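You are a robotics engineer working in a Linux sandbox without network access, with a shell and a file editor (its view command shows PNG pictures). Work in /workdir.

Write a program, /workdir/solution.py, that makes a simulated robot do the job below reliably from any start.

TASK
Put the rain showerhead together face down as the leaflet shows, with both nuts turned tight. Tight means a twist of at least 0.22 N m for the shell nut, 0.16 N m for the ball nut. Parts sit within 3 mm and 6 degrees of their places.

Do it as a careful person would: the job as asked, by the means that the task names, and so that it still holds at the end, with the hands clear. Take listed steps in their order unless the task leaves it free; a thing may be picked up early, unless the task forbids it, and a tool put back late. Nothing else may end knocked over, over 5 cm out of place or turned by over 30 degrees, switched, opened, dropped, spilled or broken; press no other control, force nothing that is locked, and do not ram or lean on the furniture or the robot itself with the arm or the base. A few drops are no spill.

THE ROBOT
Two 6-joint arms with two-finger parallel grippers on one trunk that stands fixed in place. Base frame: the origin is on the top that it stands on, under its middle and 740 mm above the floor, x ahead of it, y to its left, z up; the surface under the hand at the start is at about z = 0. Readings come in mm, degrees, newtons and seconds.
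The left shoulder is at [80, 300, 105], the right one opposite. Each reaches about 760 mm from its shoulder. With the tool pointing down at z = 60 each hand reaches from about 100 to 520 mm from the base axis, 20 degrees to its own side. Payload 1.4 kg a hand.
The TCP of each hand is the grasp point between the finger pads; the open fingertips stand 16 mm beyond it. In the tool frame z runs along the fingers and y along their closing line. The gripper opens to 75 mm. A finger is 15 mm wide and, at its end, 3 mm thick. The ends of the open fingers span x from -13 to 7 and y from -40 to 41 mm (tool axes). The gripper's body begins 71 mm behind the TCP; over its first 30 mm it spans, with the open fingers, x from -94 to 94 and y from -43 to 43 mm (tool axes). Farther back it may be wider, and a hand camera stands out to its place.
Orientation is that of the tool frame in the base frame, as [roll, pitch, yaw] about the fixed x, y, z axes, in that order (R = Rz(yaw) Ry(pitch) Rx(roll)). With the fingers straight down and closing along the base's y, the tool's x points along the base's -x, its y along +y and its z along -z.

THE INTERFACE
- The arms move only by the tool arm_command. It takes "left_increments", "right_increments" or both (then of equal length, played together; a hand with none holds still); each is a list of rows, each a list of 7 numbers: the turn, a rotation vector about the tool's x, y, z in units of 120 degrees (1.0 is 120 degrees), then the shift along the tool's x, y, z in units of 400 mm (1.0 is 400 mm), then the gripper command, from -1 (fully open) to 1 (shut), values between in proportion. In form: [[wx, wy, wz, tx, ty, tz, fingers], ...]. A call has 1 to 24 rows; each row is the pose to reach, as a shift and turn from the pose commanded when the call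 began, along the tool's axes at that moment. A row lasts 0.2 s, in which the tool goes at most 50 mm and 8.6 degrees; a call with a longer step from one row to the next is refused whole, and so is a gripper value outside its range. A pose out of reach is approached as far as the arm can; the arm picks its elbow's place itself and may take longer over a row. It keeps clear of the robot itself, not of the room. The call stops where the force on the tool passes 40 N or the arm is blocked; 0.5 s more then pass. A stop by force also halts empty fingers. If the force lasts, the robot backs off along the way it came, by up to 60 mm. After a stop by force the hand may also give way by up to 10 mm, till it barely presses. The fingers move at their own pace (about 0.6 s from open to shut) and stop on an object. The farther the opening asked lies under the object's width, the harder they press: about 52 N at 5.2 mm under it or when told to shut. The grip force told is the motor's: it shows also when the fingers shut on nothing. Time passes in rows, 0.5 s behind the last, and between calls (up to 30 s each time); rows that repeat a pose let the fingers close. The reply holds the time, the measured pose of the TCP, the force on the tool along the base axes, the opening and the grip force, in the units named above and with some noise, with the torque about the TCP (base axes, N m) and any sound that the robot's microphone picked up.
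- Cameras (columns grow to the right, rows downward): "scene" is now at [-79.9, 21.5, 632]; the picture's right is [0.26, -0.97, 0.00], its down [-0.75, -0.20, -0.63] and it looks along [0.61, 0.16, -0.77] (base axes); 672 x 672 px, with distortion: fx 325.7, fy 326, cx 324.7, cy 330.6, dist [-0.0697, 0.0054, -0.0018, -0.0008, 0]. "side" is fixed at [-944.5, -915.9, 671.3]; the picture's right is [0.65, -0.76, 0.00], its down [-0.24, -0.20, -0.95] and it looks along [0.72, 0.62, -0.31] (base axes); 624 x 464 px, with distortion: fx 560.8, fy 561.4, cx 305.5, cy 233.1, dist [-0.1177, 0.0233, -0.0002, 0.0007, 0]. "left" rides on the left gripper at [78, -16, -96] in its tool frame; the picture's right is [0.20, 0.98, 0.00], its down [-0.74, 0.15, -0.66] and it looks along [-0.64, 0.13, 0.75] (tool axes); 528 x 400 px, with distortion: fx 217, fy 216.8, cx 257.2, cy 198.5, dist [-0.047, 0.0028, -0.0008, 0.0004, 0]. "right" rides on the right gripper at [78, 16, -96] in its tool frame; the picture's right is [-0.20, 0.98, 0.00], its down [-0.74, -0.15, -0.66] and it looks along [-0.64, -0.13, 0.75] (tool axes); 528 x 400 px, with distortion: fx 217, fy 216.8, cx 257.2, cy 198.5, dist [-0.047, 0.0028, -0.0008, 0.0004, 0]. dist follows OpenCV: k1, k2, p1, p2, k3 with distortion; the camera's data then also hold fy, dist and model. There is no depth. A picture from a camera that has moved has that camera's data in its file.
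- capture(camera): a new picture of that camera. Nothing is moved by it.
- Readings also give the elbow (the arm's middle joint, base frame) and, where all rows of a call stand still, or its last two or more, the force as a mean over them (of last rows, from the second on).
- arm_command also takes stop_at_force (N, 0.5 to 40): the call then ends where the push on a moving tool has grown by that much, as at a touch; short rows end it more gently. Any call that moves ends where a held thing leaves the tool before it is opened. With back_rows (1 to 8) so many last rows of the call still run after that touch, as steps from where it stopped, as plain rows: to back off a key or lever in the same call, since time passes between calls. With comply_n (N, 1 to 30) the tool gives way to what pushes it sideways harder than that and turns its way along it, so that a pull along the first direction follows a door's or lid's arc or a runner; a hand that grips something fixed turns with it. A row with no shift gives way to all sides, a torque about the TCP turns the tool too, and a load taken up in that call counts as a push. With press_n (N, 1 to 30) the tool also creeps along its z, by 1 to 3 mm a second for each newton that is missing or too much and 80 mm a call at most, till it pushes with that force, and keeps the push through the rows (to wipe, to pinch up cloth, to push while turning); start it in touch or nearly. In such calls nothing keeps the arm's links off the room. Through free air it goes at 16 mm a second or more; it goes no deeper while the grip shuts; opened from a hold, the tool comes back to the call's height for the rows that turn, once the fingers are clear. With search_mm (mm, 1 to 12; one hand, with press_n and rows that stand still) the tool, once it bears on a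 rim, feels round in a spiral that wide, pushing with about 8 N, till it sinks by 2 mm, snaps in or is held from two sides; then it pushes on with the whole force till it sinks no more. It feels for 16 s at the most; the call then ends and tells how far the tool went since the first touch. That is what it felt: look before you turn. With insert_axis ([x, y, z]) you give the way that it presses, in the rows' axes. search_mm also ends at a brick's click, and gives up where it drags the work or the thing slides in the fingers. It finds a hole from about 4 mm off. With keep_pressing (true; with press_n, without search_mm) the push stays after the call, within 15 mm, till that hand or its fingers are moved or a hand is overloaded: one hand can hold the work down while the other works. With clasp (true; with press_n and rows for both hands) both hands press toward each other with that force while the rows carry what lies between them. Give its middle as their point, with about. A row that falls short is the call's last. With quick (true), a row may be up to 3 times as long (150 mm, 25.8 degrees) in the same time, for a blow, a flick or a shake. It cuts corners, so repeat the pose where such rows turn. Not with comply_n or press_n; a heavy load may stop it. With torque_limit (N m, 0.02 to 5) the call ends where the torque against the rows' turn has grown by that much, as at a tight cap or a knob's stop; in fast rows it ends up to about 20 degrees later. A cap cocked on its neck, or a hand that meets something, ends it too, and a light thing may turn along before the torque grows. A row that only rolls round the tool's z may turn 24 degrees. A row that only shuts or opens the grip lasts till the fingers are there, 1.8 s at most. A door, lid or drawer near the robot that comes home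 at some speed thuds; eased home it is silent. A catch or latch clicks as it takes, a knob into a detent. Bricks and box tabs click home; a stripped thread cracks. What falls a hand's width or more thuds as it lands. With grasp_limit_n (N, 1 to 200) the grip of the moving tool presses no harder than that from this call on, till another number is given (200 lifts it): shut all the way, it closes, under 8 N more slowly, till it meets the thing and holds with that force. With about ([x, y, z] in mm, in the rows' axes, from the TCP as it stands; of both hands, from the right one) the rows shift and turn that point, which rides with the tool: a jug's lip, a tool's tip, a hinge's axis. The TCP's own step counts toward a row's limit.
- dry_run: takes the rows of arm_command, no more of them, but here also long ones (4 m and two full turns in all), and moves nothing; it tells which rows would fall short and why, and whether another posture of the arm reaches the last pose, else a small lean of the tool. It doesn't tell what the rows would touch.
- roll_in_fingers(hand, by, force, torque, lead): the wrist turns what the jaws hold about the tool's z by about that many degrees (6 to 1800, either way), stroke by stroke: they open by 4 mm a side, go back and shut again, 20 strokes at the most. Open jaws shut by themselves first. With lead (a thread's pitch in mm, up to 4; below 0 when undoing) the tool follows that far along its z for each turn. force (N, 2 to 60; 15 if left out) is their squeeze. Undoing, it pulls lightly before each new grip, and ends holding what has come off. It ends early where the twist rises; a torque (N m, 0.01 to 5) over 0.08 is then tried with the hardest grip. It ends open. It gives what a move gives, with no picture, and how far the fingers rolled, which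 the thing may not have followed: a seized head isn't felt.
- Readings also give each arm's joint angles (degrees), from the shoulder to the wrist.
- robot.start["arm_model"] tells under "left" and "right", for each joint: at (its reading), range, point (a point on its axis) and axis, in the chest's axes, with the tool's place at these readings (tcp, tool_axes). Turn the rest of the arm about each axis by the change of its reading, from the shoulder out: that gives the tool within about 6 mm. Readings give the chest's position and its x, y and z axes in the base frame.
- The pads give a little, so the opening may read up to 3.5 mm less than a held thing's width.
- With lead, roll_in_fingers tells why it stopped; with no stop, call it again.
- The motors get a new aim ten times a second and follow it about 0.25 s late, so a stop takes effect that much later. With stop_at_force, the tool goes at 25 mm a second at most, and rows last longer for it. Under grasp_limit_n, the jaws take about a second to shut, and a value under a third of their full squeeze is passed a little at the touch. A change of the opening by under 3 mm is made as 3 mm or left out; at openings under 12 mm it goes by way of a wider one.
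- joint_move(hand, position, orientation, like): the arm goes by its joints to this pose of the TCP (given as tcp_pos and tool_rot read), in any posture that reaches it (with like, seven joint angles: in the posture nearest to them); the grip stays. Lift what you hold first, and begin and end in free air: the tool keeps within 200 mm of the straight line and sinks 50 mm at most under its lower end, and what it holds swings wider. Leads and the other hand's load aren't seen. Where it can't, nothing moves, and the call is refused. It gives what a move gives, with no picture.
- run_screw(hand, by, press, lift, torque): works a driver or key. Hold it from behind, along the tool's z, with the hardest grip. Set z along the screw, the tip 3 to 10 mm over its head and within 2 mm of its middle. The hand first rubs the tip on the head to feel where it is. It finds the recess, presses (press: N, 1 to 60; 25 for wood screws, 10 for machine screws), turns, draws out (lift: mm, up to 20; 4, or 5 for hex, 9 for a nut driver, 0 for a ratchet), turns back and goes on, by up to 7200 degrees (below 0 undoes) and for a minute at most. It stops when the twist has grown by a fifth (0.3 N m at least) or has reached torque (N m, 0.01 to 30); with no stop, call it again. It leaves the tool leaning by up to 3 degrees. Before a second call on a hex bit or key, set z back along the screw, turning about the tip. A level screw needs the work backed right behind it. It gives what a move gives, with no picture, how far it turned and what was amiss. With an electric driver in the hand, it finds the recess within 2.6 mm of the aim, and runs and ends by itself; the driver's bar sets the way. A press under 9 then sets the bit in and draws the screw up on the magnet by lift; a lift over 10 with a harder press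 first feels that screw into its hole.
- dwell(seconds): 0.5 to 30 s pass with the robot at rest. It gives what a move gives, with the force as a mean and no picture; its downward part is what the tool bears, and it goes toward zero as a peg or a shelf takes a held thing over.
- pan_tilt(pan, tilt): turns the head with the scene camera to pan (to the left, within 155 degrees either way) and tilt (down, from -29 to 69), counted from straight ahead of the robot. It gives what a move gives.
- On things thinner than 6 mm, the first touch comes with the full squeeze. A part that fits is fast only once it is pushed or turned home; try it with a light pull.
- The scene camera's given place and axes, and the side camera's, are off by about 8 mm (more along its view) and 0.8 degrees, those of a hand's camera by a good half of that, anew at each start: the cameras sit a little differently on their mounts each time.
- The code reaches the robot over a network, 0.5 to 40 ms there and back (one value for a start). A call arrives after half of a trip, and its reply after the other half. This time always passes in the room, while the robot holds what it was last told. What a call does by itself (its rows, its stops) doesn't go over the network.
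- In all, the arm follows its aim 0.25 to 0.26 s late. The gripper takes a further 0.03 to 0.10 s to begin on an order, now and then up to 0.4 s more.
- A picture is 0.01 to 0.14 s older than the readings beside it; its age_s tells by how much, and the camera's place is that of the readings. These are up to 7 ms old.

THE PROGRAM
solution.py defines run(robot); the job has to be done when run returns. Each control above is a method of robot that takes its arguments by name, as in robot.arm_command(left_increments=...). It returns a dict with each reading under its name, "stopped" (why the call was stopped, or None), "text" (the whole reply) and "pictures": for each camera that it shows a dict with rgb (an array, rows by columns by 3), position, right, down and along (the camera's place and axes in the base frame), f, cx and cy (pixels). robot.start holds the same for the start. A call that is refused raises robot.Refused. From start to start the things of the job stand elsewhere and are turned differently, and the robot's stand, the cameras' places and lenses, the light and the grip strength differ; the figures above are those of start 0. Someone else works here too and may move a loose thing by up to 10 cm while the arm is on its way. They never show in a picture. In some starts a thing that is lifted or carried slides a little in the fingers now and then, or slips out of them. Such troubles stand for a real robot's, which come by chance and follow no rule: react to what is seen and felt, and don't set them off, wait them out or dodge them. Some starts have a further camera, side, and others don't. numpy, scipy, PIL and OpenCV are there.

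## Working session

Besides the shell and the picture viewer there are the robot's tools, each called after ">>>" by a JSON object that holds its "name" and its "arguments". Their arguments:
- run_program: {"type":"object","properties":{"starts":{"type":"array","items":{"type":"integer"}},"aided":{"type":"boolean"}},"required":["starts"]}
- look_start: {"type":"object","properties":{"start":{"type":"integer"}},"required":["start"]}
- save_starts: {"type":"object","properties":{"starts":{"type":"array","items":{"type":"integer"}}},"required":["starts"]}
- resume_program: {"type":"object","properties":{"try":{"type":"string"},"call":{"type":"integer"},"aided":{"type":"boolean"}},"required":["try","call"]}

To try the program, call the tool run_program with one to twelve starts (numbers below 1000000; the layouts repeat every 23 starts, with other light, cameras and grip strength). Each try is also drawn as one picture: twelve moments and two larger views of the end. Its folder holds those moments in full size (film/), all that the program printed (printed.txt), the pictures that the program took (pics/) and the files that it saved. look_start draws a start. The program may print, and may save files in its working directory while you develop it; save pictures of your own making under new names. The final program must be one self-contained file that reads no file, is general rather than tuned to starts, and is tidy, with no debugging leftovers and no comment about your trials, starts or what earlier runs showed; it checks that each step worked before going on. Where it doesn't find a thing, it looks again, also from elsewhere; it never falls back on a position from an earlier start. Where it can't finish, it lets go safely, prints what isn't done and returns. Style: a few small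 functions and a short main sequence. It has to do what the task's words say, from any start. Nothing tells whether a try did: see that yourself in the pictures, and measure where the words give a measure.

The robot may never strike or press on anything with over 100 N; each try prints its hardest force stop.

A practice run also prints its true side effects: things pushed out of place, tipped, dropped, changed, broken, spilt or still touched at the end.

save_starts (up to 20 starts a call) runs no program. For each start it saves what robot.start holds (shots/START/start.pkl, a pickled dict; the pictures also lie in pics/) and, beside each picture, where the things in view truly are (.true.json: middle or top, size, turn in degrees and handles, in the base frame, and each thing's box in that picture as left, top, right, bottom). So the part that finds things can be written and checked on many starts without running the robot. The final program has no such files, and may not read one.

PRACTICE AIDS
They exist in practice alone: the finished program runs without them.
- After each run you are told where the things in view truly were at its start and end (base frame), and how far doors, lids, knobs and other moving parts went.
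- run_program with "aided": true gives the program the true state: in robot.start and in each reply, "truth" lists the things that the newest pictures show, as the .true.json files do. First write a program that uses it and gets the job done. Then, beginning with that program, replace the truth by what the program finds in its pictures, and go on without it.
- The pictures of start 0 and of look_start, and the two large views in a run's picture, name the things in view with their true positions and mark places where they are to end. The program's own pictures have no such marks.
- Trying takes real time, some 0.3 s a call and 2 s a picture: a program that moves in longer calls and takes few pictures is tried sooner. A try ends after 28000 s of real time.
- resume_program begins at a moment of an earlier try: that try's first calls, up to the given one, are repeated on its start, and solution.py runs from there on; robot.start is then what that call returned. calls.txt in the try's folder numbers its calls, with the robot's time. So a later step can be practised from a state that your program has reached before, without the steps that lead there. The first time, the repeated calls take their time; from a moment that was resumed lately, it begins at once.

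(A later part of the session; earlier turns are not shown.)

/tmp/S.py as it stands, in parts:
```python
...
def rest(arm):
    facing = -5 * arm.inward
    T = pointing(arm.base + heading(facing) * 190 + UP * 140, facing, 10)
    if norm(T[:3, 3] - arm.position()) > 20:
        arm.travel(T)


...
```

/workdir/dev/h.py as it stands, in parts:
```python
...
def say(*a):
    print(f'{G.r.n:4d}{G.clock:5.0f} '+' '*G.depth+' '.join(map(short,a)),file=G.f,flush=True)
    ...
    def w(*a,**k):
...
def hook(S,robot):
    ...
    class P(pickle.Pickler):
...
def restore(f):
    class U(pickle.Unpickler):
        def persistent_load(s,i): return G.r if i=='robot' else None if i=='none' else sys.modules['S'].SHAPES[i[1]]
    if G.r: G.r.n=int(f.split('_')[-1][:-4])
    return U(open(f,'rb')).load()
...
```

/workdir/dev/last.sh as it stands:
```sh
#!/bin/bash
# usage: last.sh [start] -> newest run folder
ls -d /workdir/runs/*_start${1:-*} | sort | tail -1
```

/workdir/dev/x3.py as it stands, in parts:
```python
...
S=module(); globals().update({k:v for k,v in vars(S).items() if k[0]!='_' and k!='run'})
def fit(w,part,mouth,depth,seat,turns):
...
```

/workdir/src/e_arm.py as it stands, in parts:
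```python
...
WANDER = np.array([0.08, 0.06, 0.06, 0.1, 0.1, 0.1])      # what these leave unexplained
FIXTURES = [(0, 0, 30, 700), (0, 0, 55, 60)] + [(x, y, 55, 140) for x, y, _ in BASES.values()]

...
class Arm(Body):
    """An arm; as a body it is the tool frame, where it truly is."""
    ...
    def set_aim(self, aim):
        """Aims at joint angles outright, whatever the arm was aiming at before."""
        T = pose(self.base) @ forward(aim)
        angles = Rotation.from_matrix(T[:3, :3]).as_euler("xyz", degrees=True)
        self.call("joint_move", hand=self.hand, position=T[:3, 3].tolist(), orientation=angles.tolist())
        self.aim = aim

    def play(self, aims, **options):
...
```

>>> {"name": "resume_program", "arguments": {"try": "020_start13", "call": 281, "aided": true}}

```text
start 13: the program crashed; ended at 619 s after 165 calls; force stops 0; side effects: none; picture: runs/023_start13/film.png
truly, at the start (base frame, mm): face plate middle [418.0, 245.0, 38.0], turned -14.0 degrees; nozzle pad middle [269.0, 127.0, 10.0], turned 145.0 degrees; nozzle pad middle [332.0, -129.0, 10.0], turned 88.0 degrees; nozzle pad middle [211.0, -151.0, 10.0], turned -127.0 degrees; nozzle pad middle [562.0, 162.0, 10.0], turned 153.0 degrees; nozzle pad middle [393.0, -59.0, 10.0], turned -95.0 degrees; nozzle pad middle [522.0, -162.0, 10.0], turned 8.0 degrees; jet ring middle [492.0, -71.0, 4.0], turned 59.0 degrees; spreader disc middle [204.0, 500.0, 7.0], turned 125.0 degrees; stem seal middle [201.0, 232.0, 4.0], turned 120.0 degrees; back shell middle [553.0, 727.0, 17.0], turned 141.0 degrees; flow limiter middle [373.0, -234.0, 6.0], turned -136.0 degrees; ball seat middle [120.0, 149.0, 5.0], turned -25.0 degrees; ball joint middle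 [408.0, 361.0, 20.0], turned 119.0 degrees; inlet strainer middle [548.0, 304.0, 8.0], turned -42.0 degrees; shell nut middle [227.0, 347.0, 5.0], turned 40.0 degrees
truly, at the end (base frame, mm): face plate middle [228.0, -1.0, 38.0], turned -67.0 degrees; nozzle pad middle [208.0, 44.0, 13.0], turned 114.0 degrees; nozzle pad middle [178.0, 4.0, 13.0], turned 174.0 degrees; nozzle pad middle [197.0, -41.0, 13.0], turned -126.0 degrees; nozzle pad middle [257.0, 38.0, 13.0], turned 53.0 degrees; nozzle pad middle [247.0, -48.0, 13.0], turned -67.0 degrees; nozzle pad middle [276.0, -8.0, 13.0], turned -6.0 degrees; spreader disc middle [227.0, -1.0, 19.0], turned -7.0 degrees; stem seal middle [219.0, 189.0, 4.0], turned 111.0 degrees; back shell middle [228.0, -2.0, 31.0], turned 39.0 degrees; flow limiter middle [373.0, -234.0, 6.0], turned -136.0 degrees; ball seat middle [120.0, 149.0, 5.0], turned -25.0 degrees; ball joint middle [408.0, 361.0, 20.0], turned 119.0 degrees; inlet strainer middle [548.0, 304.0, 8.0], turned -42.0 degrees; shell nut middle [227.0, 347.0, 5.0], turned 40.0 degrees
Traceback (most recent call last):
  File "/workdir/dev/x4.py", line 17, in run
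    fit(w,P('shell nut'),(0,0,76),8,(0,0,55),R)
    ~~~^^^^^^^^^^^^^^^^^^^^^^^^^^^^^^^^^^^^^^^^
  File "/workdir/dev/x3.py", line 7, in fit
    S.pick(arm,part,facing,lean); say(cmp(part),'held',part.T[:3,3])
    ~~~~~~^^^^^^^^^^^^^^^^^^^^^^
  File "/workdir/dev/h.py", line 30, in w
    try: r=fn(*a,**k)
           ~~^^^^^^^^
  File "/workdir/runs/023_start13/S.py", line 931, in pick
    raise Trouble(f"the fingers did not close on the {part.name}")
S.Trouble: the fingers did not close on the shell nut
```

```bash
cd /workdir && cat $(dev/last.sh)/trace.txt | grep -v -e travel -e CHECK -e '>pick' -e 'poise.*16. ]' -e 'dip.*16. ]' -e baseat| cut -c1-190; python dev/sq.py $(dev/last.sh) $(grep -A2 "shut L" $(dev/last.sh)/trace.txt | grep -E "look L #?stseal:[^ ]*$" | awk '{print $1":sea"}')
```

```text
 284  404  look L stseal:0.92/0
 286  405  look L stseal:0.91/0
 288  408  shut L 36 35.80 0.80
 290  410  look L stseal:0.91/10
 290  410 stem seal: est [203.6 231.3  35.3] tilt 0.6 true [204 231  34] y120 t0
 291  412 35.50 0.50 stem seal: est [205.2 234.1   6. ] tilt 0.5 true [212 235  18] y120 t58
 295  416  look L stseal:0.92/0
 297  418  look L stseal:0.92/0
 299  421  shut L 35 34.70 0.30
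 301  422  look L stseal:0.67/13
 301  422 stem seal: est [200.3 227.5  34. ] tilt 0.7 true [200 227  33] y125 t0
 302  424 34.70 1.10 stem seal: est [197.9 228.5   4.6] tilt 1.1 true [198 228   4] y125 t0
 306  428  look L stseal:0.92/0
 308  430  look L stseal:0.90/0
 313  438  shut L 34 33.90 2.00
 315  440  look L stseal:0.61/11
 315  440 stem seal: est [198.6 227.6  34. ] tilt 1.0 true [199 228  33] y124 t0
 316  442 33.80 1.20 stem seal: est [195.8 229.1   4.4] tilt 1.7 true [196 229   4] y124 t0
 320  446  look L stseal:0.89/0
 322  448  look L stseal:0.92/0
 326  454  shut L 33 33.00 1.20
 328  456  look L stseal:0.57/7
 328  456 stem seal: est [197.2 228.1  34.6] tilt 1.1 true [197 230  36] y123 t0
 329  458 33.00 1.70 stem seal: est [197.2 228.    5. ] tilt 1.3 true [197 229   6] y123 t0
 331  461 choose_grasp L stem_seal (15,0,25,35,45) . = (6.97,-72.23,15) [0]
 333  462  look L stseal:0.94/0
 335  464  look L stseal:0.92/0
 337  468  shut L 34.50 34.60 1.30
 339  469  look L stseal:0.63/9
 339  469 stem seal: est [198.5 229.3  34.8] tilt 1.2 true [198 229  35] y123 t0 held [ 1.6 -0.2 19. ]
 342  476 look L faplat:0.65/0 #stseal:0.19/0/c0.0
 342  476 >insert L 75 [ 0.  0. 76.] 8
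 343  478  poise L [226.3   1.8  94.7] [ 1.6 -0.2 19. ] 4 3 = None [1] [1.8 0.3 0.1]
 344  478  look L faplat:0.66/2 #stseal:0.18/17/c0.0 nopad:0.93/1 nopad:0.80/2 nopad:0.84/1 nopad:0.80/2 nopad:0.93/1 spdisc:0.88/1
 345  478  look R faplat:0.80/3 #stseal:0.35/2/c0.0 nopad:0.78/0 nopad:0.85/0/c0.7 #nopad:0.80/0/c0.3 #nopad:0.79/0/c0.2 nopad:0.83/3/c0.5 spdisc:0.83/1
 345  478  poise L [226.3   1.9  94.8] [ 1.6 -0.2 19. ] 4 0.30 = None [0] [ 2.5  0.1 -0.2]
 346  480  dip L [226.3   1.9  94.8] [ 1.6 -0.2 19. ] 10 = -8.60 [1] [-8.7  0.9 -0.2] [-0.5  2.5  2.1] stem seal: est [227.9  -1.2  71.2] tilt 1.6 true [219 189   4] y111 t0
 346  480 face plate: est [228.  -1.  38.] tilt 0.1 true [228  -1  38] y-67 t0
 347  482 stem seal: est [228.4  -1.1  36.3] tilt 0.4 true [219 189   4] y111 t0
 348  482 look R faplat:0.74/3 #stseal:0.37/38/c0.0
 349  483 dip L [226.3   1.9  43.8] [ 1.6 -0.2 19. ] 6 = -0.19 [1] [-0.1 -0.9 -0. ] [-1.7  4.1  2.8] stem seal: est [227.6  -0.3  28.6] tilt 1.2 true [219 189   4] y111 t0
 350  483 look R faplat:0.77/3 #stseal:0.48/20/c0.0
 351  484 stem seal: est [227.6  -0.3  28.6] tilt 1.2 true [219 189   4] y111 t0
 353  486 look L faplat:0.59/5 #stseal:0.55/14/c0.0
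 354  486 look R faplat:0.78/2 #stseal:0.54/13/c0.0
 354  486 DONE stem seal: est [228.2   0.2  28.6] tilt 1.2 true [219 189   4] y111 t0 [-1.1  0.6 24.8] face plate: est [228.  -1.  38.] tilt 0.1 true [228  -1  38] y-67 t0
 356  491 choose_grasp L back_shell (15,0,25,35,45) . = (18.69,40.90,45) [0]
 358  497  look L bashel:0.48/7
 362  501  look L bashel:0.43/6
 369  513  shut L 40 = None [1] 40.50 32.30
 371  514  look L bashel:0.56/2
 371  514 back shell: est [551.8 725.8  18.7] tilt 0.5 true [550 724  19] y141 t1 held [20.  -0.5 35.1]
 376  530 look L faplat:0.52/9 bashel:0.54/7
 376  530 >insert L 105 [ 0.  0. 56.] 8
 377  532  poise L [223.5   7.7  95.5] [19.4 -0.7 35.8] 4 3 = None [1] [ 4.9 -2.3  1.1]
 378  532  look L faplat:0.58/2 bashel:0.54/3 nopad:0.59/6 spdisc:0.92/4/c0.7
 379  532  look R faplat:0.73/2 #bashel:0.55/34 nopad:0.80/0/c0.5 #nopad:0.71/1/c0.2 #nopad:0.83/0/c0.2 #nopad:0.75/1/c0.3 #spdisc:0.82/1/c0.3 #stseal:0.53/18/c0.0
 386  544  poise L [223.4   7.9  95.6] [19.1 -0.8 36.1] 4 0.30 = None [7] [ 4.2 -0.1  0.2]
 387  546  dip L [223.4   7.9  95.6] [19.1 -0.8 36.1] 10 = 0.77 [1] [-0.1  1.7  0.4] [-3.2  6.9  3.3] back shell: est [228.9  -2.2  74.3] tilt 0.3 true [230  -5  73] y39 t2
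 388  547  poise L [223.4   7.9  95.6] [19.1 -0.8 36.1] 4 3 = None [1] [3.5 1.9 0.5]
 389  547  look L faplat:0.47/4 bashel:0.51/1 nopad:0.74/1 spdisc:0.87/5/c0.8
 390  547  look R faplat:0.71/2 #bashel:0.53/27 #nopad:0.42/45/c0.0 nopad:0.79/0/c0.6 #nopad:0.80/0/c0.3 #nopad:0.83/0/c0.2 #nopad:0.68/3/c0.2 #spdisc:0.81/1/c0.3 #stseal:0.45/17/c0.0
 398  561  poise L [223.5   8.6  95.6] [18.8 -1.  36.3] 4 0.30 = None [8] [ 2.8 -0.1 -0.3]
 399  563  dip L [223.5   8.6  95.6] [18.8 -1.  36.3] 10 = 0.40 [1] [ 0.3  0.2 -0.7] [-3.2  9.2  3.9] back shell: est [227.6  -1.4  73.9] tilt 0.5 true [230  -4  72] y39 t3
 400  564  poise L [223.5   8.6  95.6] [18.8 -1.  36.3] 4 3 = None [1] [ 2.6 -1.1  0.2]
 401  564  look L faplat:0.52/5 bashel:0.56/0 nopad:0.79/2 nopad:0.60/2 spdisc:0.91/3/c0.7
 402  564  look R faplat:0.72/2 bashel:0.45/14 #nopad:0.74/2/c0.4 #nopad:0.71/1/c0.5 #nopad:0.74/1/c0.2 #nopad:0.66/5/c0.2 #spdisc:0.79/2/c0.3 #stseal:0.62/3/c0.0
 408  575  poise L [222.8  10.9  96. ] [18.4 -0.8 37.4] 4 0.30 = None [6] [ 3.  -0.1  0.1]
 409  576  dip L [222.8  10.9  96. ] [18.4 -0.8 37.4] 10 = -2.13 [1] [-1.8 -0.6 -0.5] [-2.5  7.5  2.3] back shell: est [227.4   0.7  71.4] tilt 0.5 true [228  -1  71] y39 t3
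 410  578  poise L [222.8  10.9  96. ] [18.4 -0.8 37.4] 4 3 = None [1] [ 4.6 -0.3 -0.2]
 411  578  look L faplat:0.49/4 bashel:0.57/1 nopad:0.74/1 nopad:0.62/1 spdisc:0.89/1/c0.7
 412  578  look R faplat:0.76/1 bashel:0.59/15 #nopad:0.52/7/c0.1 #nopad:0.71/1/c0.4 #nopad:0.76/1/c0.5 #nopad:0.72/2/c0.2 #nopad:0.64/6/c0.2 #spdisc:0.83/3/c0.4 #stseal:0.57/2/c0.0
 412  578  poise L [222.8  11.5  96.1] [18.1 -0.6 37.7] 4 0.30 = None [0] [ 4.1 -0.1 -0.1]
 413  579  dip L [222.8  11.5  96.1] [18.1 -0.6 37.7] 10 = -9.85 [1] [-9.9 -0.3 -0.5] [-1.7  4.  -1.9] back shell: est [227.5   1.9  63.6] tilt 2.0 true [228   0  63] y39 t5
 413  579 face plate: est [228.4   0.8  38. ] tilt 0.1 true [228  -1  38] y-67 t0
 414  581 back shell: est [227.9   1.6  39.2] tilt 0.5 true [228  -1  38] y39 t3
 415  581 look R faplat:0.76/5 bashel:0.74/10
 416  583 dip L [222.2  11.7  53.2] [18.1 -0.7 37.9] 6 = 0.91 [1] [ 2.  -2.1 -0.4] [-3.7  6.6  3. ] back shell: est [227.4   1.3  31.4] tilt 1.8 true [228  -1  32] y39 t0
 417  583 look R faplat:0.61/2 bashel:0.75/12
 418  584 back shell: est [228.    0.8  32.6] tilt 1.5 true [228  -2  31] y39 t0
 420  586 look L faplat:0.73/8 bashel:0.79/2
 421  586 look R faplat:0.68/6 bashel:0.73/15
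 421  586 DONE back shell: est [228.8  -0.4  31.6] tilt 0.3 true [228  -2  31] y39 t0 [ 1.   0.4 14.1] face plate: est [227.9   0.4  38. ] tilt 0.1 true [228  -1  38] y-67 t0
 423  591 choose_grasp L shell_nut (0,15,25) . = (1.86,15.79,0) [0]
 425  594  look L bajoin:0.56/2
 425  594  look L shnut:0.89/0
 426  596   TEXT left hand out of reach, approached as far as the arm can: row 4 (row 4: the arm would meet the robot's body; short by 3.0 mm and 0.0 degrees)
 427  597   TEXT left hand out of reach, approached as far as the arm can: row 2 (row 2: the arm would meet the robot's body; short by 3.0 mm and 0.0 degrees)
 428  598   TEXT left hand out of reach, approached as far as the arm can: row 2 (row 2: the arm would meet the robot's body; short by 4.0 mm and 0.0 degrees)
 429  599   TEXT left hand out of reach, approached as far as the arm can: row 3 (row 3: the arm would meet the robot's body; short by 6.0 mm and 0.0 degrees)
 430  600   TEXT left hand out of reach, approached as far as the arm can: row 3 (row 3: the arm would meet the robot's body; short by 6.0 mm and 0.0 degrees)
 431  601   TEXT left hand out of reach, approached as far as the arm can: row 2 (row 2: the arm would meet the robot's body; short by 3.0 mm and 0.0 degrees)
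 432  602   TEXT left hand out of reach, approached as far as the arm can: row 3 (row 3: the arm would meet the robot's body; short by 6.0 mm and 0.0 degrees)
 433  603   TEXT left hand out of reach, approached as far as the arm can: row 3 (row 3: the arm would meet the robot's body; short by 7.0 mm and 0.0 degrees)
 433  603  poise L [226.6 345.6  18.6] [ 0.  0. 16.] 6 3 = None [8] [19.  -3.   0.3]
 434  603  look L shnut:0.90/1
 435  604   TEXT left hand out of reach, approached as far as the arm can: row 2 (row 2: the arm would meet the robot's body; short by 5.0 mm and 0.0 degrees)
 436  605   TEXT left hand out of reach, approached as far as the arm can: row 3 (row 3: the arm would meet the robot's body; short by 5.0 mm and 0.0 degrees)
 437  606   TEXT left hand out of reach, approached as far as the arm can: row 2 (row 2: the arm would meet the robot's body; short by 5.0 mm and 0.0 degrees)
 438  607   TEXT left hand out of reach, approached as far as the arm can: row 3 (row 3: the arm would meet the robot's body; short by 6.0 mm and 0.0 degrees)
 439  608   TEXT left hand out of reach, approached as far as the arm can: row 2 (row 2: the arm would meet the robot's body; short by 4.0 mm and 0.0 degrees)
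 440  609   TEXT left hand out of reach, approached as far as the arm can: row 2 (row 2: the arm would meet the robot's body; short by 3.0 mm and 0.0 degrees)
 441  610   TEXT left hand out of reach, approached as far as the arm can: row 2 (row 2: the arm would meet the robot's body; short by 4.0 mm and 0.0 degrees)
 442  611   TEXT left hand out of reach, approached as far as the arm can: row 3 (row 3: the arm would meet the robot's body; short by 5.0 mm and 0.0 degrees)
 442  611  poise L [227.3 346.1  19. ] [ 0.  0. 16.] 6 1 = None [8] [17.9 -3.5  0.4]
 443  613  dip L [227.3 346.1  18.3] [ 0.  0. 16.] = 47.06 [1] [53.4 16.1 -1.7] [-0.9  0.6  1.8] 
 444  614  dip L [227.3 346.1  18.3] [ 0.  0. 16.] = 34.78 [1] [38.2  0.4 -0.5] [1.2 1.  1.1] 
 445  616  dip L [227.3 346.1  18.3] [ 0.  0. 16.] = 31.94 [1] [  7.2 -36.    7.8] [-0.1  0.2  2.1] 
 446  619  shut L 30 = None [1] 0.00 0.10
 446  619 !pick Trouble('the fingers did not close on the shell nut')
290 sea gap 35.8 F 1.1 ratio 0.942 ['0.680 y0.982 x0.98 d143.2', '0.676 y0.972 x0.98 d142.4', '0.674 y0.992 x0.98 d144.1', '0.668 y0.992 x1.00 d144.6']
301 sea gap 34.7 F 0.5 ratio 0.913 ['0.691 y0.933 x0.98 d142.9', '0.685 y0.943 x0.98 d143.7', '0.684 y0.943 x1.00 d144.2', '0.683 y0.923 x0.98 d142.0']
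315 sea gap 33.9 F 0.8 ratio 0.892 ['0.704 y0.892 x0.98 d141.4', '0.697 y0.902 x0.98 d142.4', '0.693 y0.882 x0.98 d140.5', '0.692 y0.902 x1.00 d142.8']
328 sea gap 33.0 F 0.9 ratio 0.868 ['0.690 y0.878 x0.98 d141.1', '0.683 y0.868 x0.98 d140.1', '0.682 y0.878 x1.00 d141.5', '0.681 y0.888 x1.00 d142.5']
339 sea gap 34.6 F 0.9 ratio 0.911 ['0.689 y0.911 x0.98 d141.5', '0.687 y0.921 x0.98 d142.4', '0.686 y0.921 x1.00 d142.9', '0.685 y0.901 x0.98 d140.6']
```

```bash
cd /workdir
sed -i 's/\[(x, y, 55, 140) for/[(x, y, 72, 150) for/' src/e_arm.py
cat > dev/x4.py <<'E'
from x3 import *
def run(robot):
    r=hook(S,robot); w=restore('/workdir/runs/020_start13/ck_281.pkl'); arm=w.arms[0]
    rest(w.arms[1]); P=lambda n:[p for p in w.parts if p.name==n][0]; R=range(0,360,15)
    part=P('stem seal'); old=S.Arm.shut; S.SOFTNESS['stem seal']=1-32/37.8
    def shut(s,f): s.fingers=1-f/37.5; s.play([s.aim]*3,grasp_limit_n=200); say('shut L',f,s.gap,s.squeeze); s.squeeze=1
    S.Arm.shut=shut
    GRIPS['stem seal']=(37,1.,31.5)
    fit(w,part,(0,0,76),8,(0,0,25),R); S.Arm.shut=old
    fit(w,P('back shell'),(0,0,56),8,(0,0,13),R)
    fit(w,P('shell nut'),(0,0,76),8,(0,0,55),R)
E
```

```text
(no output)
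```

>>> {"name": "resume_program", "arguments": {"try": "020_start13", "call": 281, "aided": true}}

```text
start 13: the program crashed; ended at 445 s after 30 calls; force stops 0; side effects: none; picture: runs/024_start13/film.png
truly, at the start (base frame, mm): face plate middle [418.0, 245.0, 38.0], turned -14.0 degrees; nozzle pad middle [269.0, 127.0, 10.0], turned 145.0 degrees; nozzle pad middle [332.0, -129.0, 10.0], turned 88.0 degrees; nozzle pad middle [211.0, -151.0, 10.0], turned -127.0 degrees; nozzle pad middle [562.0, 162.0, 10.0], turned 153.0 degrees; nozzle pad middle [393.0, -59.0, 10.0], turned -95.0 degrees; nozzle pad middle [522.0, -162.0, 10.0], turned 8.0 degrees; jet ring middle [492.0, -71.0, 4.0], turned 59.0 degrees; spreader disc middle [204.0, 500.0, 7.0], turned 125.0 degrees; stem seal middle [201.0, 232.0, 4.0], turned 120.0 degrees; back shell middle [553.0, 727.0, 17.0], turned 141.0 degrees; flow limiter middle [373.0, -234.0, 6.0], turned -136.0 degrees; ball seat middle [120.0, 149.0, 5.0], turned -25.0 degrees; ball joint middle [408.0, 361.0, 20.0], turned 119.0 degrees; inlet strainer middle [548.0, 304.0, 8.0], turned -42.0 degrees; shell nut middle [227.0, 347.0, 5.0], turned 40.0 degrees
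truly, at the end (base frame, mm): face plate middle [229.0, -1.0, 38.0], turned -67.0 degrees; nozzle pad middle [209.0, 45.0, 13.0], turned 114.0 degrees; nozzle pad middle [179.0, 4.0, 13.0], turned 174.0 degrees; nozzle pad middle [198.0, -40.0, 13.0], turned -126.0 degrees; nozzle pad middle [257.0, 39.0, 13.0], turned 53.0 degrees; nozzle pad middle [248.0, -47.0, 13.0], turned -67.0 degrees; nozzle pad middle [277.0, -7.0, 13.0], turned -7.0 degrees; spreader disc middle [228.0, -1.0, 19.0], turned -7.0 degrees; stem seal middle [212.0, -6.0, 44.0], turned 118.0 degrees; back shell middle [638.0, 691.0, 17.0], turned 139.0 degrees; flow limiter middle [373.0, -234.0, 6.0], turned -136.0 degrees; ball seat middle [120.0, 149.0, 5.0], turned -25.0 degrees; ball joint middle [408.0, 361.0, 20.0], turned 119.0 degrees; inlet strainer middle [548.0, 304.0, 8.0], turned -42.0 degrees; shell nut middle [227.0, 347.0, 5.0], turned 40.0 degrees; ball nut middle [548.0, 569.0, 16.0], turned 2.0 degrees
Traceback (most recent call last):
  File "/workdir/dev/x4.py", line 10, in run
    fit(w,P('back shell'),(0,0,56),8,(0,0,13),R)
    ~~~^^^^^^^^^^^^^^^^^^^^^^^^^^^^^^^^^^^^^^^^^
  File "/workdir/dev/x3.py", line 7, in fit
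    S.pick(arm,part,facing,lean); say(cmp(part),'held',part.T[:3,3])
    ~~~~~~^^^^^^^^^^^^^^^^^^^^^^
  File "/workdir/dev/h.py", line 30, in w
    try: r=fn(*a,**k)
           ~~^^^^^^^^
  File "/workdir/runs/024_start13/S.py", line 921, in pick
    raise Trouble(f"the {part.name} is not where it was")
S.Trouble: the back shell is not where it was
```

```bash
cd /workdir && cat $(dev/last.sh)/trace.txt | grep -v -e travel  -e '>pick' -e 'poise.*16. ]' -e 'dip.*16. ]' -e baseat| sed 's/ #\?nopad:[^ ]*//g' | cut -c1-190
```

```text
 282  402 choose_grasp L stem_seal (15,0,25,35,45) . = (8.98,-85.90,15) [0]
 284  405  look L stseal:0.90/1
 286  407  look L stseal:0.92/0
 290  413  shut L 31.50 31.80 1.40
 292  414  look L stseal:0.92/1
 292  414 stem seal: est [201.8 230.3  37.3] tilt 0.8 true [201 231  37] y120 t0 held [ 2.2  0.  17.5]
 295  422 look L faplat:0.70/1 stseal:0.83/0/c0.8
 295  422 >insert L 210 [ 0.  0. 76.] 8
 296  424  poise L [227.2   1.   93.5] [ 2.3 -0.  17.5] 4 3 = None [1] [ 3.9 -0.7  0. ]
 297  424  look L faplat:0.66/3 stseal:0.84/1/c0.8 spdisc:0.84/2
 298  424  look R faplat:0.80/4 stseal:0.76/2 spdisc:0.84/1
 298  424  poise L [226.6   1.8  94.3] [ 1.6  0.1 18.5] 4 0.30 = None [0] [3.6 0.  0.2]
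 299  426  dip L [226.6   1.8  94.3] [ 1.6  0.1 18.5] 10 = -8.38 [1] [-8.5  0.8 -0.9] [-2.2  3.   0. ] stem seal: est [227.4  -1.4  71.5] tilt 1.8 true [226  -1  79] y143 t4
 299  426 face plate: est [228.1  -1.1  38.1] tilt 0.1 true [228  -1  38] y-67 t0
 300  429 stem seal: est [226.4  -4.3  51.4] tilt 1.2 true [223  -3  77] y137 t46
 301  429 look R faplat:0.78/4 #stseal:0.41/9/c0.0
 302  430 dip L [226.7   1.9  43.3] [ 1.6  0.1 18.5] 6 = 15.01 [1] [15.3 -0.6 -2.3] [-3.4  5.8  9.7] stem seal: est [226.9  -4.2  43.9] tilt 1.0 true [213  -9  78] y116 t93
 303  430 look R faplat:0.78/3 #stseal:0.39/15/c0.0
 304  432 stem seal: est [226.9  -4.2  43.9] tilt 1.0 true [212  -6  44] y118 t90
 306  433 look L faplat:0.62/6 #stseal:0.20/11/c0.4
 307  433 look R faplat:0.76/3 #stseal:0.44/17/c0.3
 307  433 DONE stem seal: est [226.1  -4.7  43.8] tilt 0.9 true [212  -6  44] y118 t90 [ 2.5 -3.3 39.9] face plate: est [228.2  -1.1  38.1] tilt 0.1 true [229  -1  38] y-67 t0
 308  435 CHECKPOINT 308 stem seal
 309  439 choose_grasp L back_shell (15,0,25,35,45) . = (18.74,40.90,45) [0]
 311  445  look L #bashel:0.19/14
 311  445 !pick Trouble('the back shell is not where it was')
```

```bash
cd /workdir && ls && wc -l src/*.py dev/*.py
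```

```text
dev
lay.py
m1.png
m2.png
pics
runs
shots
solution.py
src
start0
   139 src/a_geometry.py
   186 src/b_shapes.py
   124 src/c_vision.py
   152 src/d_world.py
   219 src/e_arm.py
   187 src/g_handling.py
    78 dev/base.py
    65 dev/cal1.py
    36 dev/cal2.py
    15 dev/cal3.py
    25 dev/cal4.py
    69 dev/collect.py
    17 dev/crops.py
    22 dev/dots.py
    25 dev/fine.py
    26 dev/fr2.py
    15 dev/fr3.py
    14 dev/frp.py
    45 dev/geo.py
   103 dev/h.py
    37 dev/kin.py
    20 dev/lead.py
    53 dev/mot.py
    11 dev/mounts.py
    16 dev/ov.py
    21 dev/plot.py
    44 dev/rec.py
    28 dev/see.py
    18 dev/sq.py
    14 dev/tex.py
    13 dev/tops.py
    15 dev/v1.py
    26 dev/ws.py
    35 dev/x1.py
    16 dev/x2.py
    32 dev/x3.py
    11 dev/x4.py
  1972 total
```

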